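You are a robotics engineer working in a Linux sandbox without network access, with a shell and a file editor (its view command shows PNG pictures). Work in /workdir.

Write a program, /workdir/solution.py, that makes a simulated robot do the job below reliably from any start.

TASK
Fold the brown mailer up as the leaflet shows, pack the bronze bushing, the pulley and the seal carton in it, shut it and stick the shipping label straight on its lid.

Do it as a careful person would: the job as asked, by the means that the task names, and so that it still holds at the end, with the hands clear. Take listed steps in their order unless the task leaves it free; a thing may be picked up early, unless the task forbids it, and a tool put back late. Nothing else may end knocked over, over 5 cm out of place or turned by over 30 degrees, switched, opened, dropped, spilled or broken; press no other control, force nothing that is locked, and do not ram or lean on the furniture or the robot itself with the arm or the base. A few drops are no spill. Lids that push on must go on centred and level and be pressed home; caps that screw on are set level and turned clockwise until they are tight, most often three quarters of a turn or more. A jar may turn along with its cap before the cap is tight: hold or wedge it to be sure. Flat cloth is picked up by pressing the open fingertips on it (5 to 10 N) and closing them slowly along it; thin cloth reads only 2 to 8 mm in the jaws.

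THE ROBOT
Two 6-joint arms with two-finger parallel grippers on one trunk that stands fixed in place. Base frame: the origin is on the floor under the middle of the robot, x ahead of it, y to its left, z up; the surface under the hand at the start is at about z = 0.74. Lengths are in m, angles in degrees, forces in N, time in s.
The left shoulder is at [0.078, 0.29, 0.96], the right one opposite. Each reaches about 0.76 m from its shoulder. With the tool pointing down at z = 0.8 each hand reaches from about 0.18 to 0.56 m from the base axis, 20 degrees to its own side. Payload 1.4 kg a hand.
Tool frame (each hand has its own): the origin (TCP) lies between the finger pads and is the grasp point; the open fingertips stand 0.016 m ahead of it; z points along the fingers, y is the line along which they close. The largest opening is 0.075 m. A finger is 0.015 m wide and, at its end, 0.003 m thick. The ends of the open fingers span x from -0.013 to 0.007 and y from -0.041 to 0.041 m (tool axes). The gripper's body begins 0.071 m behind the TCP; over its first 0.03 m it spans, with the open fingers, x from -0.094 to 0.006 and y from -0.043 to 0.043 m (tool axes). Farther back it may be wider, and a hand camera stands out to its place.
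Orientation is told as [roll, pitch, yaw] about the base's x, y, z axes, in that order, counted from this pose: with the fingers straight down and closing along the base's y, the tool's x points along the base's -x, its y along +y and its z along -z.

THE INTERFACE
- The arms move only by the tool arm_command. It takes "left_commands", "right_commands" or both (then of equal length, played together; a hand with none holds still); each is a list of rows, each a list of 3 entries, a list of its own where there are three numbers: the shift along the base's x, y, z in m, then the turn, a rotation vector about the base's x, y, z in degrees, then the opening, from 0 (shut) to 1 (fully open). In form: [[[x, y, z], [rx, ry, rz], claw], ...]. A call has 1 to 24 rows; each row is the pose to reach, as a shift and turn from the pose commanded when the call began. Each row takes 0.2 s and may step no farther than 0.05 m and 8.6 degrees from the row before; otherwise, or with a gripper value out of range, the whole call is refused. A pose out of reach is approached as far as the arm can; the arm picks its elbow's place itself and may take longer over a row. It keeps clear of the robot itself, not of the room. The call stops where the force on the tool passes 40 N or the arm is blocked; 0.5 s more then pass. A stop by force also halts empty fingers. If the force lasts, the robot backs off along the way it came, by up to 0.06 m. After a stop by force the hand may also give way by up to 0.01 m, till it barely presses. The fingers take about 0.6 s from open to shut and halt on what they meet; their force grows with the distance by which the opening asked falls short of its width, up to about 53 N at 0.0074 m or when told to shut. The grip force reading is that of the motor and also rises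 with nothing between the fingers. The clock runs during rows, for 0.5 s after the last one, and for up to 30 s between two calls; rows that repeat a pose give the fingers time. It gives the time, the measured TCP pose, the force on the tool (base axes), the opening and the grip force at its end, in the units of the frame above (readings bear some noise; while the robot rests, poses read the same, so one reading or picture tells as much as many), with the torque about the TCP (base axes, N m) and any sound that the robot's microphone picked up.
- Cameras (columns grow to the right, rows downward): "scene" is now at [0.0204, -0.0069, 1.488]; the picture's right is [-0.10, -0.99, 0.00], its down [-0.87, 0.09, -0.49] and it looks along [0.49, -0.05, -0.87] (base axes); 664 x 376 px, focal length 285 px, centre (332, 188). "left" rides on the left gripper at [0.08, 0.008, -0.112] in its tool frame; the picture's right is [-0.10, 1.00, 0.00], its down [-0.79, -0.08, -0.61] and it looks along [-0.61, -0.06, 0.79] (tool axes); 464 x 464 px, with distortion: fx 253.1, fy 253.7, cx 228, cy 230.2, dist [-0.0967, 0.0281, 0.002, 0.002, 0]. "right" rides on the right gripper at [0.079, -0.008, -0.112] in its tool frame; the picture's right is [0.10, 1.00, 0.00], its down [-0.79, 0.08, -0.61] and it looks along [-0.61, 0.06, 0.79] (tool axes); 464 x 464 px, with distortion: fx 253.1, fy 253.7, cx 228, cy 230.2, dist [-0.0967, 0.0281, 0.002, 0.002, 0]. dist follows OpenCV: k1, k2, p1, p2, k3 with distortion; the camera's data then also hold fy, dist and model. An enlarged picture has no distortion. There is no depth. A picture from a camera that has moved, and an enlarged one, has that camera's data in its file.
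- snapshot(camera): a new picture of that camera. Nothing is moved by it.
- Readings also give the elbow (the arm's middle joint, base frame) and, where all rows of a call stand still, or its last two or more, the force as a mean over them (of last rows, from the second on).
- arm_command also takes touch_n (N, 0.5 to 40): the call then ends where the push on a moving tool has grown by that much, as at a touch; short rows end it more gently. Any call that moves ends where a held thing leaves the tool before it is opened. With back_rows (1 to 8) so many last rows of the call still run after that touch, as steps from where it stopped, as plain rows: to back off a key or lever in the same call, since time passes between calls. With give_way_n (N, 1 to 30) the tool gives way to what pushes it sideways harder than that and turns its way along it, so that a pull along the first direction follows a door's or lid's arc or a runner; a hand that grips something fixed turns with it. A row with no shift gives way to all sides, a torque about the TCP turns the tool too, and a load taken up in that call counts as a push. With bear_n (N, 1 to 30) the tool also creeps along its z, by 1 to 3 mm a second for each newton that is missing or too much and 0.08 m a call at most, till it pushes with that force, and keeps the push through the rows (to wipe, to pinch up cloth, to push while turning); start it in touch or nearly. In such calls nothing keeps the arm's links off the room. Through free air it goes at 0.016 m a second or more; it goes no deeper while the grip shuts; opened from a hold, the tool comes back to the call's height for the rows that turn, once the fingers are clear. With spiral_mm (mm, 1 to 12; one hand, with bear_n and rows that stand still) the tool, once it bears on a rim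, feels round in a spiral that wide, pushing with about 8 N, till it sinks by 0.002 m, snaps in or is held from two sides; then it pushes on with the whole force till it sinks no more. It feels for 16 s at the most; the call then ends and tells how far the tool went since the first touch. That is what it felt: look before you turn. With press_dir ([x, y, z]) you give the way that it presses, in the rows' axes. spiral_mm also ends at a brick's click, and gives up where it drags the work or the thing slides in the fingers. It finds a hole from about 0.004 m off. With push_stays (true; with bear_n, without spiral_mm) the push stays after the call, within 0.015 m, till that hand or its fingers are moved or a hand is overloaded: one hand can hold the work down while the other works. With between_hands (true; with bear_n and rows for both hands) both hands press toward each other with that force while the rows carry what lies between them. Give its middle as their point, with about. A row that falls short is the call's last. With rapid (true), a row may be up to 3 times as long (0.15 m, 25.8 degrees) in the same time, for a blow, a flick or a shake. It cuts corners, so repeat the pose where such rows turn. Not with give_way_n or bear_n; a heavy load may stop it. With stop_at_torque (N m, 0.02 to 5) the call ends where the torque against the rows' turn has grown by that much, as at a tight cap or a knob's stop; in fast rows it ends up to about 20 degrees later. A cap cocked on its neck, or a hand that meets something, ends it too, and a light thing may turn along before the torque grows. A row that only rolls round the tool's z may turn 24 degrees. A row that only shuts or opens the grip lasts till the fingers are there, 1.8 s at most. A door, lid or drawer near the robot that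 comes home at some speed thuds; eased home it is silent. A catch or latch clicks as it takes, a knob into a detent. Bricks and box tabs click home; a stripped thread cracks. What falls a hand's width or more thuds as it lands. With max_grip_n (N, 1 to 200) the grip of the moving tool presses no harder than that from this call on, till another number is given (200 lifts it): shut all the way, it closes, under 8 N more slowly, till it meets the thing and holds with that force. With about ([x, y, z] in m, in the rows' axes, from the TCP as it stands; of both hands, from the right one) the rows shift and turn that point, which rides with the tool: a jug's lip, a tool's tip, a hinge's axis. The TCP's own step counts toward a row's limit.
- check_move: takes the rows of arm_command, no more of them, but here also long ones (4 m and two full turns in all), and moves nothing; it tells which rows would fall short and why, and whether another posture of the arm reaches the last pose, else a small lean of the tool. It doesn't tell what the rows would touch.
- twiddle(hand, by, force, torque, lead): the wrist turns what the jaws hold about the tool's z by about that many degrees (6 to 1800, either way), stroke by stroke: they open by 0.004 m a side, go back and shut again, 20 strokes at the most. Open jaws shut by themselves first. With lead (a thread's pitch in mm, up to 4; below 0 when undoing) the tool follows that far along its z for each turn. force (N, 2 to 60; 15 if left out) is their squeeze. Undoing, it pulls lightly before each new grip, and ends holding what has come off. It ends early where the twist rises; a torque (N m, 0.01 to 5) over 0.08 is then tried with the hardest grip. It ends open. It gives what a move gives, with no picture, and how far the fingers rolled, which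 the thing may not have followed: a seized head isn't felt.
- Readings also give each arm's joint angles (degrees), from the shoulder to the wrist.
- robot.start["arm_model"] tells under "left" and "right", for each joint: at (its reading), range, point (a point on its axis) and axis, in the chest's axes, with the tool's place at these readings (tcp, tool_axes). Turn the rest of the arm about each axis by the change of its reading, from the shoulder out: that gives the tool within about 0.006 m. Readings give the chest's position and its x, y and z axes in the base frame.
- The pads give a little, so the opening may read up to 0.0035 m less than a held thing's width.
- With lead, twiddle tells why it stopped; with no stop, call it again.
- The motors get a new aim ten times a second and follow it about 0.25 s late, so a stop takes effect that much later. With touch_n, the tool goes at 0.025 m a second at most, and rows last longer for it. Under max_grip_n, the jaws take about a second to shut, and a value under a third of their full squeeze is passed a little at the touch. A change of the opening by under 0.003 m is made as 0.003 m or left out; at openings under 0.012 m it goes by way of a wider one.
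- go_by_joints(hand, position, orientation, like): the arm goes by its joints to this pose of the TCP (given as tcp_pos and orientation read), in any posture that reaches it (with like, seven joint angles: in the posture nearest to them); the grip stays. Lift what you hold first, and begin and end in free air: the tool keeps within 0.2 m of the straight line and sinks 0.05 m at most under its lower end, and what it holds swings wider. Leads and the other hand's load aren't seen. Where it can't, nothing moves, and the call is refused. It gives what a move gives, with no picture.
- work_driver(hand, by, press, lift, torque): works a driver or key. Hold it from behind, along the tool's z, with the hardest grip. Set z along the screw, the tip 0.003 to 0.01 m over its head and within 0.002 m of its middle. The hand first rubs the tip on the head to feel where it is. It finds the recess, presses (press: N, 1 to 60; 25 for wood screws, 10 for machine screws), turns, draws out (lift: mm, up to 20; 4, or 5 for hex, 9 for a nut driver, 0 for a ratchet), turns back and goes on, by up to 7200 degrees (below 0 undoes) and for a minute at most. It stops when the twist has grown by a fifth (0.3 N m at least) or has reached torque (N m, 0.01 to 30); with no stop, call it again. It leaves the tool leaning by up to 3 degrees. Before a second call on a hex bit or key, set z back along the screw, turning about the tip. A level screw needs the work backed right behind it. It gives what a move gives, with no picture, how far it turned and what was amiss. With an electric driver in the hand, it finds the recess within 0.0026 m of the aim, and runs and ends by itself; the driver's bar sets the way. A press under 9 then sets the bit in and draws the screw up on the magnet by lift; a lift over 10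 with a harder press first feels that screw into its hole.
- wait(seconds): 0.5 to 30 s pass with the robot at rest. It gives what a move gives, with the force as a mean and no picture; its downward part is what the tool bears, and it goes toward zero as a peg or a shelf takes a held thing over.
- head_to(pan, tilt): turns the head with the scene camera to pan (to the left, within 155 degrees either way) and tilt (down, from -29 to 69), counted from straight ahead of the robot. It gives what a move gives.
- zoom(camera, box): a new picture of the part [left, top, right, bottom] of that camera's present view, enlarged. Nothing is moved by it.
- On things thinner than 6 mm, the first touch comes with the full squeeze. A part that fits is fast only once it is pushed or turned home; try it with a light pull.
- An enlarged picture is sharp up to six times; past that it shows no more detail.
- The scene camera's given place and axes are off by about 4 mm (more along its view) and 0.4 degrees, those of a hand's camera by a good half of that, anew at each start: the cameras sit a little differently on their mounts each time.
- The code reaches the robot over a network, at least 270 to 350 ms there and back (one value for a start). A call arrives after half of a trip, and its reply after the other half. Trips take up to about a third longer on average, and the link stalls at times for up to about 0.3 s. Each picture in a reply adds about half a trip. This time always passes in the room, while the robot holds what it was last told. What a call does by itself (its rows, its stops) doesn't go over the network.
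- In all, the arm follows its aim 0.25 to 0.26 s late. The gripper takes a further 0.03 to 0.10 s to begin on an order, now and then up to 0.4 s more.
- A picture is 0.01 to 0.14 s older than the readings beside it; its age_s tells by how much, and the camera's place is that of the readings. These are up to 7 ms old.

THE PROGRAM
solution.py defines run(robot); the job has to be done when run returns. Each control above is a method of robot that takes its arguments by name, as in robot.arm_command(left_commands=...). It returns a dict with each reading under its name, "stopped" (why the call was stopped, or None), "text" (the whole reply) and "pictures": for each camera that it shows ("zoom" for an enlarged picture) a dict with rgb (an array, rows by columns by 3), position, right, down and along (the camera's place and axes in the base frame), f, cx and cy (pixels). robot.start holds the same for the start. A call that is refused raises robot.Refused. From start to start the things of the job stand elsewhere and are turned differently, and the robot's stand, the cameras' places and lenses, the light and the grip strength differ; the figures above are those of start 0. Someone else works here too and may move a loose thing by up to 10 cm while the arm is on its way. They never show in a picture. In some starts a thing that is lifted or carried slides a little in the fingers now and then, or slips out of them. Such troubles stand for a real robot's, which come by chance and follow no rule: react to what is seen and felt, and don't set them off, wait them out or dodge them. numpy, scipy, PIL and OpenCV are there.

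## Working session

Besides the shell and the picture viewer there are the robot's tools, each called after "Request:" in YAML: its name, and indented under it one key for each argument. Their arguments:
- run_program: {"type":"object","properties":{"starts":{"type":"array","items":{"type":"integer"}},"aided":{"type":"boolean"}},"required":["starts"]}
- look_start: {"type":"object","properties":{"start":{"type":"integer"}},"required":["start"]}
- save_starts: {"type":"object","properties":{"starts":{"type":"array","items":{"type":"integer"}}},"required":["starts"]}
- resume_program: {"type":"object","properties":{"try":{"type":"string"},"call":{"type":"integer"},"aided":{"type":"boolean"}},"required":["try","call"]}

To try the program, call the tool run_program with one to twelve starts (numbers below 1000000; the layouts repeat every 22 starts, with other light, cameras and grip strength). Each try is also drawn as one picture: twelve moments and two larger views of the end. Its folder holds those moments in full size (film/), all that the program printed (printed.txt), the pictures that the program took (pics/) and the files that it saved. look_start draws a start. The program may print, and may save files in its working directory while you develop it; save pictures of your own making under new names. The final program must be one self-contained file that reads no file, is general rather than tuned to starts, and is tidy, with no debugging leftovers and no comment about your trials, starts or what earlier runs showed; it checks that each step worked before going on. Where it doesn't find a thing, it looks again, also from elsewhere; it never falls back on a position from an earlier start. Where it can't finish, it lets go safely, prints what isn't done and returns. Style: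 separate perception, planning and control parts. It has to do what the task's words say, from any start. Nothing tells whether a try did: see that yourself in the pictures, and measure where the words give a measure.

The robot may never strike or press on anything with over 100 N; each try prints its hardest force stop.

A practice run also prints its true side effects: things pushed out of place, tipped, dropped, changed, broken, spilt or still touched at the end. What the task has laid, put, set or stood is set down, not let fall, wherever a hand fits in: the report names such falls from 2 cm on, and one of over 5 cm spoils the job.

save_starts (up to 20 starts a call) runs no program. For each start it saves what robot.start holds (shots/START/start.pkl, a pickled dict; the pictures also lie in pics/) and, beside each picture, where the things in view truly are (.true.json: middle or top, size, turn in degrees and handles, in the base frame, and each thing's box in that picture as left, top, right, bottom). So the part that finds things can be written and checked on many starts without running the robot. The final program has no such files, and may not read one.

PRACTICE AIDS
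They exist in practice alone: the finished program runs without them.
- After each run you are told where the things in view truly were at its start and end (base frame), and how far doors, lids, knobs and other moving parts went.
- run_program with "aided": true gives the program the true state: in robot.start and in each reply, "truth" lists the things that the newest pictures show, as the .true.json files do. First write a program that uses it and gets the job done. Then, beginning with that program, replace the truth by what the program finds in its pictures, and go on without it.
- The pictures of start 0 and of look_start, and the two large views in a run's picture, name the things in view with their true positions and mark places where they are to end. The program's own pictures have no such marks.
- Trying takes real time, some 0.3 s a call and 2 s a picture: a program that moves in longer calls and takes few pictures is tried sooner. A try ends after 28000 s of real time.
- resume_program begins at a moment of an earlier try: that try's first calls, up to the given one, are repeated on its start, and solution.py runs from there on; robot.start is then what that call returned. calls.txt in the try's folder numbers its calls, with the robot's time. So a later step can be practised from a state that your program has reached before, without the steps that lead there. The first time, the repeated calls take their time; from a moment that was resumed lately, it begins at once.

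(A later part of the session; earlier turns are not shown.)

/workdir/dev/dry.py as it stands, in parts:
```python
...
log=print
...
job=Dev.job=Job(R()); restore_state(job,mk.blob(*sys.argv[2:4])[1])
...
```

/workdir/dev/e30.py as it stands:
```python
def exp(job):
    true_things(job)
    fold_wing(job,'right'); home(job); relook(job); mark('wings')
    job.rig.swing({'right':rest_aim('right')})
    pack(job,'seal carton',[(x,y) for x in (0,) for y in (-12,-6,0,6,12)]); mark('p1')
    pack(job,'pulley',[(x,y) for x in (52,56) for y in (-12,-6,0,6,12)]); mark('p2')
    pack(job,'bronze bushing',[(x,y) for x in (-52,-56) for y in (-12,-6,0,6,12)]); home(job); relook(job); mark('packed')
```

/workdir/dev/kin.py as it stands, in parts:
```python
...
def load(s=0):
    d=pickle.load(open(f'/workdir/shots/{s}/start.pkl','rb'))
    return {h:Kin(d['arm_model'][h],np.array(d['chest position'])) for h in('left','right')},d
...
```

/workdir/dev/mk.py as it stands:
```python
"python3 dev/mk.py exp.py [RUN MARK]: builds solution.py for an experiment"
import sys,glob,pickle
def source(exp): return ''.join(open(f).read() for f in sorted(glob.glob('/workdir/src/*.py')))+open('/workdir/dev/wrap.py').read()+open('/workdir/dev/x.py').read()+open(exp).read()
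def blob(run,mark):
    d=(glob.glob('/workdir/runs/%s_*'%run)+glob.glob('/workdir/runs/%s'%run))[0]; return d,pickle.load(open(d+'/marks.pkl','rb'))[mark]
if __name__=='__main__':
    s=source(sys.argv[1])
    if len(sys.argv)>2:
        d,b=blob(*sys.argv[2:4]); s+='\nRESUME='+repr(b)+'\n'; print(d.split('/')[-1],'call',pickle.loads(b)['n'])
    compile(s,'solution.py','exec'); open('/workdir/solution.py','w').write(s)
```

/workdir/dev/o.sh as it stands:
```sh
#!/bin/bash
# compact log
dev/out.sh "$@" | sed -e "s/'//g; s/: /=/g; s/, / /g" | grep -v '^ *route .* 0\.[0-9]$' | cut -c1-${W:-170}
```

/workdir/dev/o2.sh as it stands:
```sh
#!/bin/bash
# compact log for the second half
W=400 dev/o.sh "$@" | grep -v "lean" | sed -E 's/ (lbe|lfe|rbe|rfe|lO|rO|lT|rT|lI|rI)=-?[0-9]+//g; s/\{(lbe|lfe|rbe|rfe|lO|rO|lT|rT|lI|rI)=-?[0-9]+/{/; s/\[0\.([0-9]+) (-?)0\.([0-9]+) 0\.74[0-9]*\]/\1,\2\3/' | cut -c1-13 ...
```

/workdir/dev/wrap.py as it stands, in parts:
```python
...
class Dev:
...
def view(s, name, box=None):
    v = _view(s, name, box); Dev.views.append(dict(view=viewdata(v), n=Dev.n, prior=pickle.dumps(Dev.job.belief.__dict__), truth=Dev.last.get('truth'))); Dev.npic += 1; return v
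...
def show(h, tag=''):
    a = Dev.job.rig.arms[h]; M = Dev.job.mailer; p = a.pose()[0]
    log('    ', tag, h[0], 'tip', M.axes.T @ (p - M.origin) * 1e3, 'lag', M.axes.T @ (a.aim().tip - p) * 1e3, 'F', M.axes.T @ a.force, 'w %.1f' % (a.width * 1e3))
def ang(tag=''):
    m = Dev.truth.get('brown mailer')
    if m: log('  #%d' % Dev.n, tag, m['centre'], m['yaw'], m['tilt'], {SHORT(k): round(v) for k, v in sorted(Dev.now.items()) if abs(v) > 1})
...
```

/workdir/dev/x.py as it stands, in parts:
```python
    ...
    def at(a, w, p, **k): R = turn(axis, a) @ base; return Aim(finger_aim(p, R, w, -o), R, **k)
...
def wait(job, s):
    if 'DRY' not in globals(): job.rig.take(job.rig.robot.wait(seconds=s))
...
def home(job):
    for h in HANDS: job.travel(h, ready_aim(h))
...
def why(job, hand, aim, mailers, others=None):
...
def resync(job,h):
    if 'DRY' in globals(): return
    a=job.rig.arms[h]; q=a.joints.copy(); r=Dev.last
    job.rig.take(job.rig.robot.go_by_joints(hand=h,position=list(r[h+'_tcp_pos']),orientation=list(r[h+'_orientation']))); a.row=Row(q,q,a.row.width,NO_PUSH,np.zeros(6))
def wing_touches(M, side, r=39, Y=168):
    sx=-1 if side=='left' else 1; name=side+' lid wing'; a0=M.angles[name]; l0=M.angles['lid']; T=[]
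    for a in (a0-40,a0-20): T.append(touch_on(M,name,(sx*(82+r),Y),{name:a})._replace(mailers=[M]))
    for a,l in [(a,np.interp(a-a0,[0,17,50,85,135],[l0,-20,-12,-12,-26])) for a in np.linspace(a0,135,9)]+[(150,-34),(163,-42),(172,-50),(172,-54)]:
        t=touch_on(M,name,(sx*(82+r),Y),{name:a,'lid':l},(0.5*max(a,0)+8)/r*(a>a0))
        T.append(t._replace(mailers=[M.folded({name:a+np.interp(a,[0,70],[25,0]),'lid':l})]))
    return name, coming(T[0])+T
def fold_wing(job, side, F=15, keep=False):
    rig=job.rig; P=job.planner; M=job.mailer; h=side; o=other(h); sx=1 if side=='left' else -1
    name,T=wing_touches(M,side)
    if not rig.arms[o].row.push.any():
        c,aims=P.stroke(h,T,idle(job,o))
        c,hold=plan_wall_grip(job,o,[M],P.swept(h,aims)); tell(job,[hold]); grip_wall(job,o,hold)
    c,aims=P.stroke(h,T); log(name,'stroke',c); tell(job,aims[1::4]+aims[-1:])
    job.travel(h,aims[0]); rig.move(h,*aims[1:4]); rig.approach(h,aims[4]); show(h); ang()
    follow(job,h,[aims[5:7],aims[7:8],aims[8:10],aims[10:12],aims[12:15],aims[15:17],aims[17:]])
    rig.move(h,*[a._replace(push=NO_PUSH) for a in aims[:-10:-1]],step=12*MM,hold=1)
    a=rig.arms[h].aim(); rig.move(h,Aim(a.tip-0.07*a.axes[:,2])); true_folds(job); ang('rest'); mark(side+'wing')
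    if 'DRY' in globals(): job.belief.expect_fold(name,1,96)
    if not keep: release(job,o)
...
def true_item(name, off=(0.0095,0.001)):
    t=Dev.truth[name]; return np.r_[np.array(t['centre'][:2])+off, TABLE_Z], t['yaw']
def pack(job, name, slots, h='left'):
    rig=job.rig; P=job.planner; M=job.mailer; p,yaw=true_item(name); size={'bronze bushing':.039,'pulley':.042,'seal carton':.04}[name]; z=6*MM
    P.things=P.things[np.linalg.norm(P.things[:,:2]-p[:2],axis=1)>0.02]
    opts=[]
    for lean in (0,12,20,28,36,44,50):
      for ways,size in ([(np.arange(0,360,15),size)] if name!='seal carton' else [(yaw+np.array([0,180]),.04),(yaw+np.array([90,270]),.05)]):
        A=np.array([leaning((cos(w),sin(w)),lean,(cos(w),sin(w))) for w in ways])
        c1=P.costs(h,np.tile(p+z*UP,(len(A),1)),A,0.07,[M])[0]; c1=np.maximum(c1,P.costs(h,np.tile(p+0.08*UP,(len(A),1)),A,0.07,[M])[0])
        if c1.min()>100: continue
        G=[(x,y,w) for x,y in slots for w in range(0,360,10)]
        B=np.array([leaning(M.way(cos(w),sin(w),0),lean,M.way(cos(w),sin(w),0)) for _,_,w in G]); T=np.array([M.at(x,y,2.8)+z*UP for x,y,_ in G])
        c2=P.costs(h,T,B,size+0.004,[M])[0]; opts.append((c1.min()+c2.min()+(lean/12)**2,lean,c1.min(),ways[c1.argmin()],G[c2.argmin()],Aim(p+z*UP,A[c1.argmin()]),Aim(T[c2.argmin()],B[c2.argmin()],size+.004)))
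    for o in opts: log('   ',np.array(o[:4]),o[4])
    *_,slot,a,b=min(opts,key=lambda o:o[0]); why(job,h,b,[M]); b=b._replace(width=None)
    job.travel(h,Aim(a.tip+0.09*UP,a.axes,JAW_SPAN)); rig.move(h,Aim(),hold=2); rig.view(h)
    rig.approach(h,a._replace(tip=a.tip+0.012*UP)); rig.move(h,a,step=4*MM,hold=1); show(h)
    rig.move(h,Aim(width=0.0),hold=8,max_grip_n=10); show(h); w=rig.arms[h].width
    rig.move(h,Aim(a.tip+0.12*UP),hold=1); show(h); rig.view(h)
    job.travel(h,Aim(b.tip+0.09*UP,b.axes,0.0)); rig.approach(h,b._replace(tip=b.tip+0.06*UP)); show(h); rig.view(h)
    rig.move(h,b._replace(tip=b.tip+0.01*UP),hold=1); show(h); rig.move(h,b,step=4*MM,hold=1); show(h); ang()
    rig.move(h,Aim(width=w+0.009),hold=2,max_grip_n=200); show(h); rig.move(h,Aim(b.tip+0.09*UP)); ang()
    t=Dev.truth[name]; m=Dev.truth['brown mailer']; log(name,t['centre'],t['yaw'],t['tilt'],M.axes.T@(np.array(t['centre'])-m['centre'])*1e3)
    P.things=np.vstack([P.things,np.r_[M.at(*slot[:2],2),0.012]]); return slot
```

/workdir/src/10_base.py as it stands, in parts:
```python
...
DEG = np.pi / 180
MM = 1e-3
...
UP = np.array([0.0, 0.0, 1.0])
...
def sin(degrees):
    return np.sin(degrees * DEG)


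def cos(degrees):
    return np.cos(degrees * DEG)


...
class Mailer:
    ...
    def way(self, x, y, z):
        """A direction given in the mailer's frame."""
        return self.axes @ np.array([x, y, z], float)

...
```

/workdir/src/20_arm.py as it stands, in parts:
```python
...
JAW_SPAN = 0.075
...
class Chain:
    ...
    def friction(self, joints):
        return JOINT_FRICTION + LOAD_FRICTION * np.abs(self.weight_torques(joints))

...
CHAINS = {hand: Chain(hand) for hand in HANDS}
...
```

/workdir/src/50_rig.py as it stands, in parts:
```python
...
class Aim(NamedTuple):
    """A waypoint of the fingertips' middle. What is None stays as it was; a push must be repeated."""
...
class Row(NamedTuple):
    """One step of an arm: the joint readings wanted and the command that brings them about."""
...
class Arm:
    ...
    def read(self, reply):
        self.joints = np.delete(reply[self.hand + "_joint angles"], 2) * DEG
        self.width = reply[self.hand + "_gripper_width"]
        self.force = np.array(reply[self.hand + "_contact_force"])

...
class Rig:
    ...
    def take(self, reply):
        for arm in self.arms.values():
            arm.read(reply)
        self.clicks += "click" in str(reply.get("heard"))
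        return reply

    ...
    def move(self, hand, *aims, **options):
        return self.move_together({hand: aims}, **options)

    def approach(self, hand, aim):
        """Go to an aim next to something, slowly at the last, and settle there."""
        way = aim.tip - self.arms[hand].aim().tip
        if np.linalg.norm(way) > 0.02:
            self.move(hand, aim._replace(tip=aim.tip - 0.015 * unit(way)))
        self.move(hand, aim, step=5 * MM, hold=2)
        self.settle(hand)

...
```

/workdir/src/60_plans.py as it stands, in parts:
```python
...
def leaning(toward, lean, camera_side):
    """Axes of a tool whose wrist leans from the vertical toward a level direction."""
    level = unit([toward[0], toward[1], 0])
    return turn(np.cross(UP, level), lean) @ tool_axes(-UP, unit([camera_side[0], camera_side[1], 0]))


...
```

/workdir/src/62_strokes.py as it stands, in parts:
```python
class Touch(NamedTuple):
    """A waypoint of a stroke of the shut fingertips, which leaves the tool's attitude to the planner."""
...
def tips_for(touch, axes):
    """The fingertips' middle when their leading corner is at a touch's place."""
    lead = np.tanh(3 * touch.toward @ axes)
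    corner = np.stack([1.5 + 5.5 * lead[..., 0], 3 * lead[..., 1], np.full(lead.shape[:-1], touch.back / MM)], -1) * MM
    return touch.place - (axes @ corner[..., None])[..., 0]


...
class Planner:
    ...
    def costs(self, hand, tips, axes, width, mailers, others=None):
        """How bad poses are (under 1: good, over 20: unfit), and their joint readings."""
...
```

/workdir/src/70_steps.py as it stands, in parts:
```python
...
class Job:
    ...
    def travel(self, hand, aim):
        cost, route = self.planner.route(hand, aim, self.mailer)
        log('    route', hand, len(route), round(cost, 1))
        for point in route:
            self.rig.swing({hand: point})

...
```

Request:
resume_program:
  try: "075_start5"
  call: 398
  aided: true

```text
start 5: the program ran to its end; ended at 1117 s after 64 calls; force stops 0; side effects: mp pulley was dropped, not set down; pulley was let fall 6 cm into its place; picture: runs/076_start5/film.png
truly, at the start (base frame, m): brown mailer middle [0.353, 0.16, 0.741], turned -91.0 degrees; bronze bushing middle [0.293, 0.471, 0.749], turned 61.0 degrees; brown mailer inside top [0.357, 0.16, 0.743], turned -91.0 degrees; pulley middle [0.457, 0.446, 0.748], turned 45.0 degrees; seal carton middle [0.604, 0.357, 0.748], turned 109.0 degrees; shipping label middle [0.375, -0.267, 0.815], turned -94.0 degrees; label feeder middle [0.423, -0.27, 0.777], turned -94.0 degrees; brown mailer left front ear middle [0.274, 0.275, 0.741], turned to -0.0 degrees (shut 90.0, open 0.0); brown mailer left outer wall middle [0.356, 0.285, 0.741], turned to -0.0 degrees (shut 90.0, open 0.0); brown mailer left wall top middle [0.357, 0.32, 0.741], turned to -0.0 degrees (shut 90.0, open 0.0); brown mailer left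 inner wall middle [0.358, 0.354, 0.741], turned to -0.0 degrees (shut 90.0, open 0.0); brown mailer front wall middle [0.27, 0.162, 0.741], turned to 0.0 degrees (shut 90.0, open 0.0); brown mailer left back ear middle [0.437, 0.271, 0.741], turned to 0.0 degrees (shut 90.0, open 0.0); brown mailer back wall middle [0.436, 0.158, 0.741], turned to -0.0 degrees (shut 90.0, open 0.0); brown mailer right front ear middle [0.269, 0.05, 0.741], turned to -0.0 degrees (shut 90.0, open 0.0); brown mailer left lid wing middle [0.52, 0.261, 0.741], turned to 0.0 degrees (shut 90.0, open 0.0)
truly, at the end (base frame, m): brown mailer middle [0.332, 0.031, 0.741], turned -92.0 degrees; bronze bushing middle [0.293, 0.471, 0.749], turned 61.0 degrees; brown mailer inside top [0.336, 0.031, 0.743], turned -92.0 degrees; pulley middle [0.449, 0.442, 0.748], turned 44.0 degrees; seal carton middle [0.339, 0.034, 0.751], turned 85.0 degrees; shipping label middle [0.375, -0.267, 0.815], turned -94.0 degrees; brown mailer left lid wing middle [0.376, 0.111, 0.859], turned to 91.0 degrees (shut 90.0, open 0.0); label feeder middle [0.423, -0.27, 0.777], turned -94.0 degrees; brown mailer left wall top middle [0.335, 0.121, 0.805], turned to 87.8 degrees (shut 90.0, open 0.0); brown mailer left outer wall middle [0.335, 0.124, 0.773], turned to 89.6 degrees (shut 90.0, open 0.0); brown mailer left inner wall middle [0.335, 0.117, 0.774], turned to 91.6 degrees (shut 90.0, open 0.0); packing filler carton middle [0.83, 0.57, 0.815], turned -86.0 degrees; brown mailer lid middle [0.396, 0.029, 0.853], turned to -15.3 degrees (shut 90.0, open 0.0); brown mailer tuck flap middle [0.388, 0.029, 0.919], turned to 63.7 degrees (shut 90.0, open 0.0); brown mailer back wall middle [0.383, 0.029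, 0.773], turned to 90.3 degrees (shut 90.0, open 0.0)
truly, parts that move: brown mailer left front ear turns from 90 (shut) to 0 (open) degrees: -0 at the start, -0 to -0 on the way, -0 at the end; brown mailer left outer wall turns from 90 (shut) to 0 (open) degrees: -0 at the start, -0 to 89.6 on the way, 89.6 at the end; brown mailer left wall top turns from 90 (shut) to 0 (open) degrees: -0 at the start, -0 to 87.8 on the way, 87.8 at the end; brown mailer left inner wall turns from 90 (shut) to 0 (open) degrees: -0 at the start, -0 to 91.6 on the way, 91.6 at the end; brown mailer front wall turns from 90 (shut) to 0 (open) degrees: 0 at the start, 0 to 91.2 on the way, 90.3 at the end; brown mailer left back ear turns from 90 (shut) to 0 (open) degrees: 0 at the start, 0 to 0 on the way, 0 at the end; brown mailer back wall turns from 90 (shut) to 0 (open) degrees: -0 at the start, -0 to 91.2 on the way, 90.3 at the end; brown mailer right front ear turns from 90 (shut) to 0 (open) degrees: -0 at the start, -0 to -0 on the way, -0 at the end
```

```bash
cd /workdir; dev/o2.sh 5 320 all | tail -60
```

```text
 #414 miss [-2. -5. -1.] 335,034 -90.0 2 {bw=91 fw=91 lW=93 rW=29}
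 #415 miss [ -2. -15. -4.] 335,034 -90.0 2 {fw=91 lW=93 rW=27}
 #416 miss [-4. -9. 0.] 334,034 -90.0 2 {bw=91 fw=91 lW=93 rW=19 tf=72}
 #417 miss [-2. -2. -0.] 334,034 -90.0 0 {bw=91 fw=89 lW=93 l=4 rW=13 tf=72}
 #418 miss [-2. 5. 5.] 334,034 -90.0 0 {bw=91 fw=89 lW=93 l=2 rW=12 tf=72}
 #420 rest 328,028 -94.0 1 {bw=91 fw=90 lW=91 l=-10 rW=12}
MARK rightwing 420
 #427 pic0 scene fit 0.64 [341.3 31.6] -91.1 {fw=91 bw=91 l=-10 tf=72 lW=90 rW=13}
MARK wings 427
 [128.3 20. 0.4 199. ] (0 -12 270)
 [ 15.5 28. 0.1 199. ] (0 -12 270)
 [ 9.2 36. 0.1 199. ] (0 6 270)
 [ 19.2 44. 0.1 199. ] (0 12 270)
 [ 51.3 50. 3.1 199. ] (0 12 270)
 why {b=5 fw=6} margin 52 body 2 arm 301 table 7 [ 51. 33. 123. 3. 118. 45.]
 l tip [-332.3 262.8 2.9] lag [0.7 3. 3.1] F [ 0.7 -1.5 1.7] w 74.9
 l tip [-332.3 262.7 2.3] lag [0.6 3.1 3.7] F [ 0.3 -3. 2.6] w 49.0
 l tip [-332.7 264.3 123. ] lag [1.1 1.5 3. ] F [ 0.1 -0.7 -1.7] w 49.0
 route left 2 1059.8
 l tip [ 0.1 5. 67.9] lag [-0.1 1. 1. ] F [ 0.2 -1.7 1.6] w 49.0
 l tip [-1.5 3.5 15.2] lag [1.5 2.5 3.6] F [-0.3 0.1 1.3] w 49.0
 l tip [ 1.2 5.8 10.4] lag [-1.2 0.2 -1.6] F [-0.2 -0.5 3. ] w 49.0
 #448 331,03 -91.0 0 {bw=90 fw=90 lW=91 l=-13}
 l tip [1. 5.1 9.2] lag [-1. 0.9 -0.4] F [-0.8 -0.4 2.6] w 58.0
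 #450 332,031 -92.0 0 {bw=90 fw=90 lW=91 l=-15 tf=64}
seal carton [0.339 0.034 0.751] 85.0 0 [-3.1 6.9 10. ]
MARK p1 450
 [484.8 0. 0. 90. ] (52 -12 330)
 [182.8 12. 0. 105. ] (52 -12 180)
 [121.3 20. 0. 105. ] (52 -12 280)
 [ 94.5 28. 0.1 105. ] (56 -6 250)
 [ 42.1 36. 0.1 150. ] (52 6 240)
 [ 36.7 44. 0.1 135. ] (52 12 250)
 [ 75.7 50. 3.1 120. ] (52 12 260)
 why {b=2 fw=-6} margin 50 body 10 arm 278 table 5 [ 55. 36. 125. -16. 114. 27.]
 route left 2 1057.1
 l tip [-417.3 117.9 7.5] lag [-0.4 -0.9 -1.5] F [0.1 0.1 1.8] w 75.0
 l tip [-417.6 117. 5.3] lag [-0.1 0.1 0.7] F [ 1.2 -1.8 2.6] w 42.4
 #461 EXTRA {stopped=stopped in row 7 (left hand)=the held thing left the tool; the commanded pose is now the measured one}
^^^^^^^^^^^^^^^^^^^^^^^^^^^^^^^^^^^^^^^^^^^^^^^^^^^^^^^^^^
 File "solution.py" line 1808 in pack
 rig.move(h,Aim(a.tip+0.12*UP),hold=1); show(h); rig.view(h)
 ~~~~~~~~^^^^^^^^^^^^^^^^^^^^^^^^^^^^^
 File "solution.py" line 934 in move
 return self.move_together({hand=aims} **options)
 ~~~~~~~~~~~~~~~~~~^^^^^^^^^^^^^^^^^^^^^^^^^
 File "solution.py" line 931 in move_together
 return self.play({hand=rows[hand][1:] for hand in paths} hold **options)
 ~~~~~~~~~^^^^^^^^^^^^^^^^^^^^^^^^^^^^^^^^^^^^^^^^^^^^^^^^^^^^^^^^^^^
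 File "solution.py" line 1401 in play
 try=return _play(s rows hold may_slip **o)
 ~~~~~^^^^^^^^^^^^^^^^^^^^^^^^^^^^^^
 File "solution.py" line 885 in play
 raise Stopped(trouble)
<run_path>.Stopped=stopped in row 7 (left hand)=the held thing left the tool; the commanded pose is now the measured one

 #461 failed 332,031 -92.0 0 {bw=90 lW=91 l=-15 tf=64}
calls 462 real 171 s
/workdir/runs/076_start5 7
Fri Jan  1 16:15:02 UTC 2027
```

View /workdir/tmp/a.png

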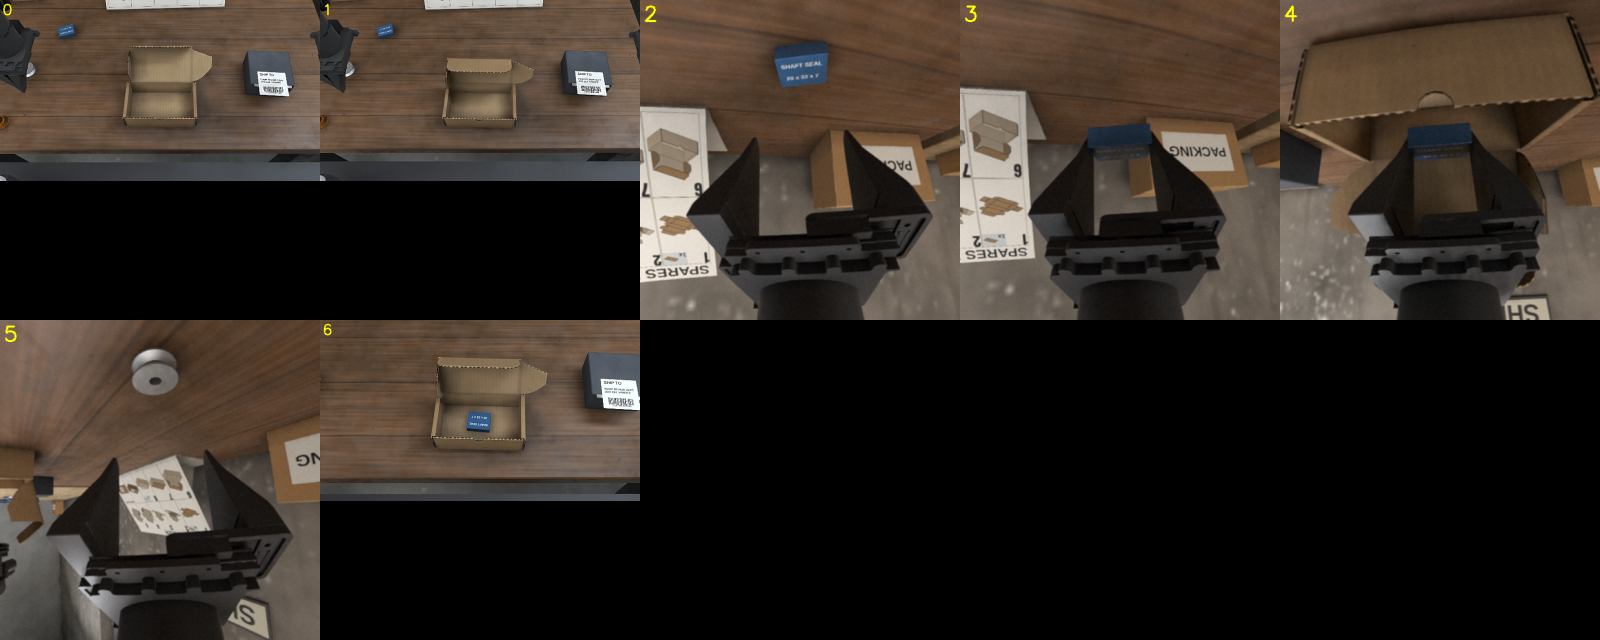

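```bash
cd /workdir; dev/o2.sh 5 320 all | head -22; grep -n "lean" runs/076_start5/log.txt | head -8; grep -n -A22 "right lid wing stroke" runs/070_start5/log.txt | sed -E "s/'(lbe|lfe|rbe|rfe|lO|rO|lT|rT|lI|rI)': -?[0-9]+,? ?//g" | cut -c1-150
```

```text
grip 0.1 (-45 -1 -24 0)
 l tip [-45. -50.9 38.8] lag [ 0. -0.8 1.2] F [-0.5 -1.3 2.4] w 2.7
 l tip [-45.5 -50.2 39.6] lag [ 0.5 -1.5 0.4] F [-0.4 -0.8 13.1] w 2.7
 #405 gripped 334,034 -90.0 1 {bw=89 fw=90 lW=93 l=-38}
right lid wing stroke 0.8922842928933346
 r tip [110.6 110.4 88.3] lag [1.5 1.2 1.1] F [ 0.6 -2.3 1.2] w 0.0
 #411 334,034 -90.0 0 {bw=89 fw=90 l=-38}
 #412 miss [-4. 3. 8.] 334,034 -90.0 0 {bw=90 fw=90 lW=93 rW=2}
 #413 miss [-6. -1. 8.] 334,034 -90.0 2 {bw=91 fw=91 lW=93 rW=10}
 #414 miss [-2. -5. -1.] 335,034 -90.0 2 {bw=91 fw=91 lW=93 rW=29}
 #415 miss [ -2. -15. -4.] 335,034 -90.0 2 {fw=91 lW=93 rW=27}
 #416 miss [-4. -9. 0.] 334,034 -90.0 2 {bw=91 fw=91 lW=93 rW=19 tf=72}
 #417 miss [-2. -2. -0.] 334,034 -90.0 0 {bw=91 fw=89 lW=93 l=4 rW=13 tf=72}
 #418 miss [-2. 5. 5.] 334,034 -90.0 0 {bw=91 fw=89 lW=93 l=2 rW=12 tf=72}
 #420 rest 328,028 -94.0 1 {bw=91 fw=90 lW=91 l=-10 rW=12}
MARK rightwing 420
 #427 pic0 scene fit 0.64 [341.3 31.6] -91.1 {fw=91 bw=91 l=-10 tf=72 lW=90 rW=13}
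MARK wings 427
 [128.3 20. 0.4 199. ] (0 -12 270)
 [ 15.5 28. 0.1 199. ] (0 -12 270)
 [ 9.2 36. 0.1 199. ] (0 6 270)
 [ 19.2 44. 0.1 199. ] (0 12 270)
2:       [-45. -52.  40.] lean 24 to 180 cam [-0.9 -0.  -0.4]
8:       [141. 112. 125.] lean 39 to -0 cam [-0.5 -0.8  0.4]
9:       [120. 103.  96.] lean 39 to -0 cam [-0.5 -0.8  0.4]
10:       [112.  39. 119.] lean 39 to -0 cam [-0.5 -0.8  0.4]
11:       [ 67.  38. 125.] lean 39 to -0 cam [-0.5 -0.8  0.4]
12:       [ 42.  85. 104.] lean 35 to -20 cam [-0.7 -0.6  0.3]
13:       [ 42.  88. 102.] lean 35 to -20 cam [-0.7 -0.6  0.3]
16:right lid wing stroke 0.5198481300056235
17-       [141.  99. 124.] lean 39 to 0 cam [-0.6 -0.6  0.5]
18-       [120.  90.  94.] lean 39 to 0 cam [-0.6 -0.6  0.5]
19-       [112.  50. 114.] lean 25 to -7 cam [-0.7 -0.6  0.3]
20-       [ 71.  42. 116.] lean 25 to -7 cam [-0.7 -0.6  0.3]
21-       [43. 76. 98.] lean 25 to -7 cam [-0.7 -0.6  0.3]
22-       [43. 82. 92.] lean 25 to -7 cam [-0.7 -0.6  0.3]
23-    route right 1 0.1
24-      r tip [110.1  99.3  90. ] lag [ 1.7 -0.8 -0.6] F [0.6 0.1 1.7] w 0.0
25-  #366  [0.337, 0.038, 0.741] -90.0 0 {'bw': 90, 'fw': 90, }
26-  #367  [0.337, 0.038, 0.741] -90.0 0 {'bw': 90, 'fw': 90, 'rW': 35, }
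27-      r tip [123.4  47.7 104.1] lag [-11.    2.3   9.7] F [1.5 3.5 0.4] w 0.0
28-  #368  [0.337, 0.038, 0.741] -90.0 0 {'bw': 90, 'fw': 90, 'l': -27, 'rW': 127, }
29-      r tip [ 68.2  46.  106.3] lag [-8.9 -0.2  7.8] F [ 4.2 -2.8  0.5] w 0.0
30-  #369  [0.337, 0.038, 0.741] -90.0 0 {'bw': 89, 'fw': 90, 'l': -40, 'rW': 164, }
31-      r tip [57.7 66.  98.2] lag [-12.5   0.7   6.7] F [ 3.3 -3.7  2.3] w 0.0
32-  #370  [0.337, 0.038, 0.741] -90.0 0 {'bw': 87, 'fw': 90, 'l': -50, 'rW': 172, }
33-      r tip [55.1 74.4 90.2] lag [-12.    1.5   7.3] F [ 3.1 -3.9  3.1] w 0.0
34-  #371  [0.337, 0.038, 0.741] -90.0 0 {'bw': 86, 'fw': 90, 'l': -59, 'rW': 172}
35-      r tip [54.7 78.7 85.1] lag [-11.7   3.    7. ] F [ 3.  -5.4  4. ] w 0.0
36-  #375 rest [0.337, 0.038, 0.741] -90.0 0 {'bw': 89, 'fw': 90, 'l': -33, 'rW': 101}
37-MARK rightwing 375
38-    route left 1 0.0
```

```bash
cd /workdir; cat > dev/lags.py <<'E'
import sys,glob,pickle,numpy as np
exec(''.join(open(f).read() for f in sorted(glob.glob('/workdir/src/*.py'))))
np.set_printoptions(suppress=True,precision=1,linewidth=200)
run,h,a,b=sys.argv[1],sys.argv[2],int(sys.argv[3]),int(sys.argv[4])
M=pickle.load(open(glob.glob('/workdir/runs/%s_*'%run)[0]+'/marks.pkl','rb'))
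for n in range(a,b+1):
    if str(n) in M:
        d=pickle.loads(M[str(n)]); r=Row(*d['rows'][h]); q=d['reads'][h][0]
        print(n,'q',(q/DEG).round(),'want-q',(r.wanted-q)/DEG,'cmd-q',(r.command-q)/DEG,'slide',r.sliding,'fr',CHAINS[h].friction(q)[3:]/DEG,'push',r.push)
E
python3 dev/lags.py 075 right 408 419 | sed 's/  */ /g'; python3 dev/lags.py 075 left 383 390| sed 's/  */ /g'
```

```text
408 q [10. 46. 91. 38. 49. 49.] want-q [ 1.1 -0.5 -1.9 1.3 1.5 1.1] cmd-q [ 1.2 0.8 -1.2 0.6 2.3 1.7] slide [ 1. 1. 1. -1. 1. 1.] fr [0.7 0.8 0.6] push [0. 0. 0.]
409 q [10. 46. 92. 36. 45. 49.] want-q [ 1.1 -0.5 -2.3 3. 5.5 1.2] cmd-q [ 1.2 0.8 -1.6 0.3 0.3 1.8] slide [ 1. 1. 1. -1. -1. 1.] fr [0.7 0.9 0.6] push [0. 0. 0.]
410 q [10. 46. 92. 35. 45. 49.] want-q [ 1.1 -0.5 -2.3 3.8 5.7 1.2] cmd-q [ 1.2 0.8 -1.6 -0.1 1.8 1.8] slide [ 1. 1. 1. -1. 1. 1.] fr [0.7 0.9 0.6] push [0. 0. 0.]
411 q [10. 46. 92. 35. 45. 49.] want-q [ 1.1 -0.8 -2.2 4.2 5.4 1.2] cmd-q [ 1.2 0.5 -1.5 -0.2 2.5 1.8] slide [ 1. 1. 1. -1. 1. 1.] fr [0.7 0.9 0.6] push [0. 0. 0.]
412 q [ 8. 33. 109. 34. 49. 65.] want-q [ 1.4 -0.4 -2.5 2.2 1.3 1.5] cmd-q [ 1.6 -1.5 -1.8 1.9 1.2 2. ] slide [ 1. -1. 1. -1. 0.2 1. ] fr [0.6 0.8 0.6] push [-0.4 0.1 0.1]
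413 q [ 11. 28. 116. 30. 49. 69.] want-q [ 1.2 -0.7 -2.1 1.4 1.7 1.2] cmd-q [ 1.5 -1.7 -1.4 1.1 1.9 1.7] slide [ 1. -1. 1. -1. 1. 1.] fr [0.7 0.8 0.6] push [-0.5 0.6 0.1]
414 q [ 15. 26. 120. 24. 49. 74.] want-q [ 1. -0.5 -2.4 2.7 2.4 0.6] cmd-q [ 1.4 -1.5 -1.8 1.7 2.5 1.2] slide [ 1. -1. 1. -1. 1. 1.] fr [0.7 0.8 0.6] push [-0.1 1.2 0. ]
415 q [ 20. 29. 112. 23. 51. 80.] want-q [ 1. -0.1 -2.4 3.9 1.4 0.3] cmd-q [ 1.2 1. -3.3 2.2 2.4 1.2] slide [ 1. 1. -1. -0.3 1. 1. ] fr [0.8 0.8 0.6] push [ 1.1 1.3 -0.6]
416 q [ 24. 28. 115. 12. 65. 85.] want-q [ 1.2 -0.1 -3.1 4.4 0.5 0.4] cmd-q [ 1.1 1.2 -3.9 2.5 2.5 1. ] slide [ 0.5 1. -1. -0.7 0.9 0.6] fr [0.9 0.7 0.6] push [ 1.5 0.6 -1.4]
417 q [ 24. 31. 112. 12. 65. 84.] want-q [ 1.2 0.2 -3.4 4.2 0.3 0.4] cmd-q [ 0.8 1.8 -4.1 2.6 2.1 -0.1] slide [-1. 1. -1. -1. 0.1 -1. ] fr [0.9 0.7 0.6] push [ 1.3 0.3 -1.8]
418 q [ 13. 26. 118. 27. 50. 71.] want-q [ 1.1 -0.4 -2.1 1.6 1.6 1.4] cmd-q [ 0.9 0.5 -2.7 2.3 0.8 0.8] slide [-1. 1. -1. 1. -1. -1.] fr [0.7 0.8 0.6] push [0. 0. 0.]
419 q [ 6. 19. 113. 45. 48. 62.] want-q [ 1.2 -0. -2.2 1.7 1.6 1.2] cmd-q [ 1.1 -0.9 -2.9 2.3 0.7 0.7] slide [-1. -1. -1. 1. -1. -1.] fr [0.6 0.9 0.6] push [0. 0. 0.]
383 q [ -0. 39. 100. 37. 50. 57.] want-q [-0. 0. -0.4 0. 0.2 0.2] cmd-q [ 0.1 1.2 0.3 -0.6 1. 0.8] slide [ 1. 1. 1. -1. 1. 1.] fr [0.6 0.8 0.6] push [0. 0. 0.]
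384 q [ 1. 40. 100. 34. 50. 59.] want-q [ 0.2 0.1 -0.1 0.3 0.2 -0. ] cmd-q [ 0.3 1.2 0.5 -0.4 1. 0.5] slide [ 1. 1. 1. -1. 1. 1.] fr [0.7 0.8 0.6] push [0. 0. 0.]
385 q [ 2. 23. 117. 28. 61. 61.] want-q [ 0.5 -0.2 -0.1 0.7 -0.3 0.3] cmd-q [ 0.7 -1.2 0.7 0.4 0.2 0.8] slide [ 1. -1. 1. -1. 1. 1.] fr [0.8 0.7 0.6] push [-0.4 -0.1 0.1]
386 q [ 4. 16. 125. 25. 62. 64.] want-q [ 0.5 0.5 -0.1 0.7 -0.6 0.3] cmd-q [ 0.8 -0.3 0.7 0.4 -0.5 0.8] slide [ 1. -1. 1. -1. 1. 1.] fr [0.8 0.7 0.6] push [-0.5 -0.6 0.1]
387 q [ 8. 15. 128. 22. 63. 69.] want-q [ 0.4 -0.2 0. 0.4 -0.2 0. ] cmd-q [ 0.8 -1. 0.6 -0.5 -0.5 0.7] slide [ 1. -1. 1. -1. 1. 1.] fr [0.8 0.7 0.6] push [-0.1 -1.2 0. ]
388 q [ 14. 19. 122. 20. 65. 75.] want-q [ 0.4 -0. 0.1 0.6 -0.1 0.1] cmd-q [ 0.7 0.9 -0.9 -1.8 0.4 1. ] slide [ 1. 1. -1. -1. 1. 1.] fr [0.9 0.7 0.6] push [ 1.1 -1.3 -0.6]
389 q [ 16. 25. 116. 20. 66. 76.] want-q [ 0.5 -0.1 -0.4 0.6 -0.4 0.2] cmd-q [ 0.6 1.1 -1.2 -1.7 1.4 1. ] slide [ 1. 1. -1. -1. 1. 1.] fr [0.9 0.7 0.6] push [ 1.5 -0.6 -1.4]
390 q [ 16. 28. 113. 20. 66. 76.] want-q [ 0.3 -0.1 -0.5 0. -0.7 0. ] cmd-q [ 0.2 1.4 -1.2 -1.8 1.3 0.3] slide [ 0.4 1. -1. -1. 0.8 0.3] fr [0.8 0.7 0.6] push [ 1.3 -0.3 -1.8]
```

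```bash
cd /workdir
python3 - <<'E'
s=open('dev/x.py').read()
s=s.replace("def wing_touches(M, side, r=39, Y=168):","def wing_touches(M, side, r=42, Y=156):")
s=s.replace("aims[15:17],aims[17:]])","aims[15:17],aims[17:]],limit=0.008)")
s=s.replace("""    a=job.rig.arms[h]; q=a.joints.copy(); r=Dev.last
    job.rig.take(job.rig.robot.go_by_joints(hand=h,position=list(r[h+'_tcp_pos']),orientation=list(r[h+'_orientation'])))""","""    a=job.rig.arms[h]; r=job.rig.take(job.rig.robot.wait(seconds=0.5)); q=a.joints.copy()
    job.rig.take(job.rig.robot.go_by_joints(hand=h,position=list(r[h+'_tcp_pos']),orientation=list(r[h+'_orientation']),like=list(r[h+'_joint angles']))); log('resync',(a.joints-q)/DEG)""").replace("log('resync',(a.joints-q)/DEG); a.row","log('resync',(a.joints-q)/DEG); a.row")
a=s.index("def pack(job"); 
s=s[:a]+'''def pack(job, name, slots, h='left'):
    rig=job.rig; P=job.planner; M=job.mailer; p,yaw=true_item(name); size={'bronze bushing':.039,'pulley':.042,'seal carton':.04}[name]; z=4*MM
    P.things=P.things[np.linalg.norm(P.things[:,:2]-p[:2],axis=1)>0.02]
    def tips(place,A): return tips_for(Touch(place+z*UP,None,-UP),A)+0.004*A[...,2]*[1,1,0]
    opts=[]
    for lean in (0,12,20,28,36,44,50):
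      for ways,size in ([(np.arange(0,360,15),size)] if name!='seal carton' else [(yaw+np.array([0,180]),.04),(yaw+np.array([90,270]),.05)]):
        A=np.array([leaning((cos(w),sin(w)),lean,(cos(w),sin(w))) for w in ways]); S=tips(p,A)
        c1=np.maximum(P.costs(h,S,A,0.07,[M])[0],P.costs(h,S-0.08*A[...,2],A,0.07,[M])[0])
        if c1.min()>100: continue
        G=[(x,y,w) for x,y in slots for w in range(0,360,10)]
        B=np.array([leaning(M.way(cos(w),sin(w),0),lean,M.way(cos(w),sin(w),0)) for _,_,w in G]); T=tips(np.array([M.at(x,y,2.8) for x,y,_ in G]),B)
        c2=P.costs(h,T,B,size+0.004,[M])[0]; i,k=c1.argmin(),c2.argmin(); opts.append((c1[i]+c2[k]+(lean/12)**2,lean,c1[i],ways[i],G[k],Aim(S[i],A[i]),Aim(T[k],B[k],size+.004)))
    o=min(opts,key=lambda o:o[0]); log('   ',np.array(o[:4]),o[4]); *_,slot,a,b=o; why(job,h,b,[M]); b=b._replace(width=None)
    job.travel(h,Aim(a.tip-0.08*a.axes[:,2],a.axes,JAW_SPAN)); rig.move(h,Aim(),hold=2); rig.view(h)
    rig.approach(h,a._replace(tip=a.tip+0.012*UP)); rig.move(h,a,step=4*MM,hold=1); show(h)
    rig.move(h,Aim(width=0.0),hold=8,max_grip_n=10 if name=='seal carton' else 35); show(h); w=rig.arms[h].width
    rig.move(h,Aim(a.tip+0.01*UP),Aim(a.tip-0.08*a.axes[:,2]+0.02*UP),hold=1); show(h); rig.view(h)
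    out=-b.axes[:,2]*[.5,.5,1]; out=out/out[2]
    job.travel(h,Aim(b.tip+0.1*out,b.axes,0.0)); rig.approach(h,b._replace(tip=b.tip+0.06*out)); show(h); rig.view(h)
    rig.move(h,b._replace(tip=b.tip+0.01*UP),hold=1); show(h); rig.move(h,b,step=4*MM,hold=1); show(h); ang()
    rig.move(h,Aim(width=w+0.009),hold=2,max_grip_n=200); show(h); rig.move(h,Aim(b.tip+0.1*out)); ang()
    t=Dev.truth[name]; m=Dev.truth['brown mailer']; log(name,t['centre'],t['yaw'],t['tilt'],M.axes.T@(np.array(t['centre'])-m['centre'])*1e3)
    P.things=np.vstack([P.things,np.r_[M.at(*slot[:2],2),0.008]]); return slot
'''
open('dev/x.py','w').write(s)
E
sed -i "s/    fold_wing(job,'right')/    resync(job,'right'); resync(job,'left'); fold_wing(job,'right')/" dev/e30.py
python3 dev/dry.py dev/e30.py 075 wingL | grep -v lean; grep -n -A3 "def resync" dev/x.py | cut -c1-250
```

```text
grip 0.1 (-45, -1, -24, 0)
    route left 1 0.0
right lid wing stroke 1.0983843981581134
    route right 1 0.1
    route left 1 0.0
    route right 1 0.1
    [  5.6  28.    0.1 199. ] (0, -6, 270)
      why {'b': 7} margin 58 body 10 arm 317 table 10 [ 48.  34. 117.  14. 112.  46.]
    route left 1 0.0
    route left 2 0.1
seal carton [0.604, 0.357, 0.748] 109.0 0 [-322.9  271.1    7. ]
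    [ 20.3  28.    0.1 120. ] (52, -6, 170)
      why {'b': 6, 'fw': -3, 'bw': 7, 'l': 8, 'lO': 8, 'lT': 5, 'lI': 5, 'lW': 6, 'rbe': 7, 'rO': 6, 'rT': 1, 'rI': 0, 'rW': 1} margin 65 body 101 arm 296 table 9 [ 45.  41. 104.  23.  68. -51.]
    route left 2 0.3
    route left 2 0.1
pulley [0.457, 0.446, 0.748] 45.0 0 [-412.   124.1    7. ]
    [  1.2   0.    0.  105. ] (-56, 0, 180)
      why {'b': 7, 'fw': 3, 'bw': 6, 'l': 6} margin 47 body 116 arm 355 table 10 [ 42.  41. 102.  41.  91. -47.]
    route left 3 0.1
    route left 2 0.1
bronze bushing [0.293, 0.471, 0.749] 61.0 0 [-437.   -39.9    8. ]
    route left 1 0.0
    route right 1 0.2
ok 471
241:def resync(job,h):
242-    if 'DRY' in globals(): return
243-    a=job.rig.arms[h]; r=job.rig.take(job.rig.robot.wait(seconds=0.5)); q=a.joints.copy()
244-    job.rig.take(job.rig.robot.go_by_joints(hand=h,position=list(r[h+'_tcp_pos']),orientation=list(r[h+'_orientation']),like=list(r[h+'_joint angles']))); log('resync',(a.joints-q)/DEG); a.row=Row(q,q,a.row.width,NO_PUSH,np.zeros(6))
```

```bash
cd /workdir; sed -i "s/for x in (0,) for y/for x in (-5,) for y/; s/for x in (52,56) for y in (-12,-6,0,6,12)/for x in (47,) for y in (-8,-4,0,4,8)/; s/(-52,-56)/(-57,)/" dev/e30.py; python3 dev/dry.py dev/e30.py 075 wingL | grep -A1 "^    \["; python3 dev/mk.py dev/e30.py 075 wingL
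```

```text
    [  5.6  28.    0.1 199. ] (-5, -6, 270)
      why {'b': 7} margin 57 body 10 arm 321 table 10 [ 48.  33. 118.  13. 112.  45.]
--
    [ 14.4  36.    0.1 150. ] (47, 8, 240)
      why {'b': 6, 'fw': 0, 'rfe': 8, 'rbe': 7, 'rO': 4, 'rT': -1, 'rI': -1, 'rW': 7} margin 56 body 32 arm 303 table 9 [ 50.  35. 119.  -5. 103.  18.]
--
    [  1.2   0.    0.  105. ] (-57, 0, 180)
      why {'b': 7, 'fw': 3, 'bw': 6, 'l': 6} margin 47 body 116 arm 355 table 10 [ 42.  41. 102.  41.  91. -47.]
075_start5 call 398
```

Request:
resume_program:
  try: "075_start5"
  call: 398
  aided: true

```text
start 5: the program ran to its end; ended at 1183 s after 105 calls; force stops 0; side effects: none; picture: runs/077_start5/film.png
truly, at the start (base frame, m): brown mailer middle [0.353, 0.16, 0.741], turned -91.0 degrees; bronze bushing middle [0.293, 0.471, 0.749], turned 61.0 degrees; brown mailer inside top [0.357, 0.16, 0.743], turned -91.0 degrees; pulley middle [0.457, 0.446, 0.748], turned 45.0 degrees; seal carton middle [0.604, 0.357, 0.748], turned 109.0 degrees; shipping label middle [0.375, -0.267, 0.815], turned -94.0 degrees; label feeder middle [0.423, -0.27, 0.777], turned -94.0 degrees; brown mailer left front ear middle [0.274, 0.275, 0.741], turned to -0.0 degrees (shut 90.0, open 0.0); brown mailer left outer wall middle [0.356, 0.285, 0.741], turned to -0.0 degrees (shut 90.0, open 0.0); brown mailer left wall top middle [0.357, 0.32, 0.741], turned to -0.0 degrees (shut 90.0, open 0.0); brown mailer left inner wall middle [0.358, 0.354, 0.741], turned to -0.0 degrees (shut 90.0, open 0.0); brown mailer front wall middle [0.27, 0.162, 0.741], turned to 0.0 degrees (shut 90.0, open 0.0); brown mailer left back ear middle [0.437, 0.271, 0.741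], turned to 0.0 degrees (shut 90.0, open 0.0); brown mailer back wall middle [0.436, 0.158, 0.741], turned to -0.0 degrees (shut 90.0, open 0.0); brown mailer right front ear middle [0.269, 0.05, 0.741], turned to -0.0 degrees (shut 90.0, open 0.0); brown mailer left lid wing middle [0.52, 0.261, 0.741], turned to 0.0 degrees (shut 90.0, open 0.0)
truly, at the end (base frame, m): brown mailer middle [0.332, 0.03, 0.741], turned -91.0 degrees; bronze bushing middle [0.334, 0.094, 0.752], turned 48.0 degrees; brown mailer inside top [0.336, 0.03, 0.743], turned -91.0 degrees; pulley middle [0.333, -0.004, 0.751], turned 32.0 degrees; seal carton middle [0.331, 0.044, 0.751], turned 87.0 degrees; shipping label middle [0.375, -0.267, 0.815], turned -94.0 degrees; label feeder middle [0.423, -0.27, 0.777], turned -94.0 degrees; brown mailer left wall top middle [0.334, 0.12, 0.805], turned to 87.7 degrees (shut 90.0, open 0.0); brown mailer left lid wing middle [0.4, 0.109, 0.857], turned to 92.9 degrees (shut 90.0, open 0.0); brown mailer left outer wall middle [0.334, 0.123, 0.773], turned to 89.6 degrees (shut 90.0, open 0.0); brown mailer left inner wall middle [0.334, 0.116, 0.774], turned to 91.6 degrees (shut 90.0, open 0.0); brown mailer right lid wing middle [0.408, -0.075, 0.848], turned to 20.0 degrees (shut 90.0, open 0.0); brown mailer right wall top middle [0.33, -0.06, 0.805], turned to 84.1 degrees (shut 90.0, open 0.0); brown mailer right outer wall middle [0.33, -0.064, 0.773], turned to 89.6 degrees (shut 90.0, open 0.0); brown mailer right inner wall middle [0.33, -0.056, 0.775], turned to 95.2 degrees (shut 90.0, open 0.0); brown mailer tuck flap middle [0.434, 0.028, 0.905], turned to 68.9 degrees (shut 90.0, open 0.0)
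truly, parts that move: brown mailer left front ear turns from 90 (shut) to 0 (open) degrees: -0 at the start, -0 to -0 on the way, -0 at the end; brown mailer left outer wall turns from 90 (shut) to 0 (open) degrees: -0 at the start, -0 to 89.6 on the way, 89.6 at the end; brown mailer left wall top turns from 90 (shut) to 0 (open) degrees: -0 at the start, -0 to 87.8 on the way, 87.7 at the end; brown mailer left inner wall turns from 90 (shut) to 0 (open) degrees: -0 at the start, -0 to 91.6 on the way, 91.6 at the end; brown mailer front wall turns from 90 (shut) to 0 (open) degrees: 0 at the start, 0 to 91.2 on the way, 89.7 at the end; brown mailer left back ear turns from 90 (shut) to 0 (open) degrees: 0 at the start, 0 to 0 on the way, 0 at the end; brown mailer back wall turns from 90 (shut) to 0 (open) degrees: -0 at the start, -0 to 91.2 on the way, 89.2 at the end; brown mailer right front ear turns from 90 (shut) to 0 (open) degrees: -0 at the start, -0 to 89.5 on the way, 89.5 at the end
```

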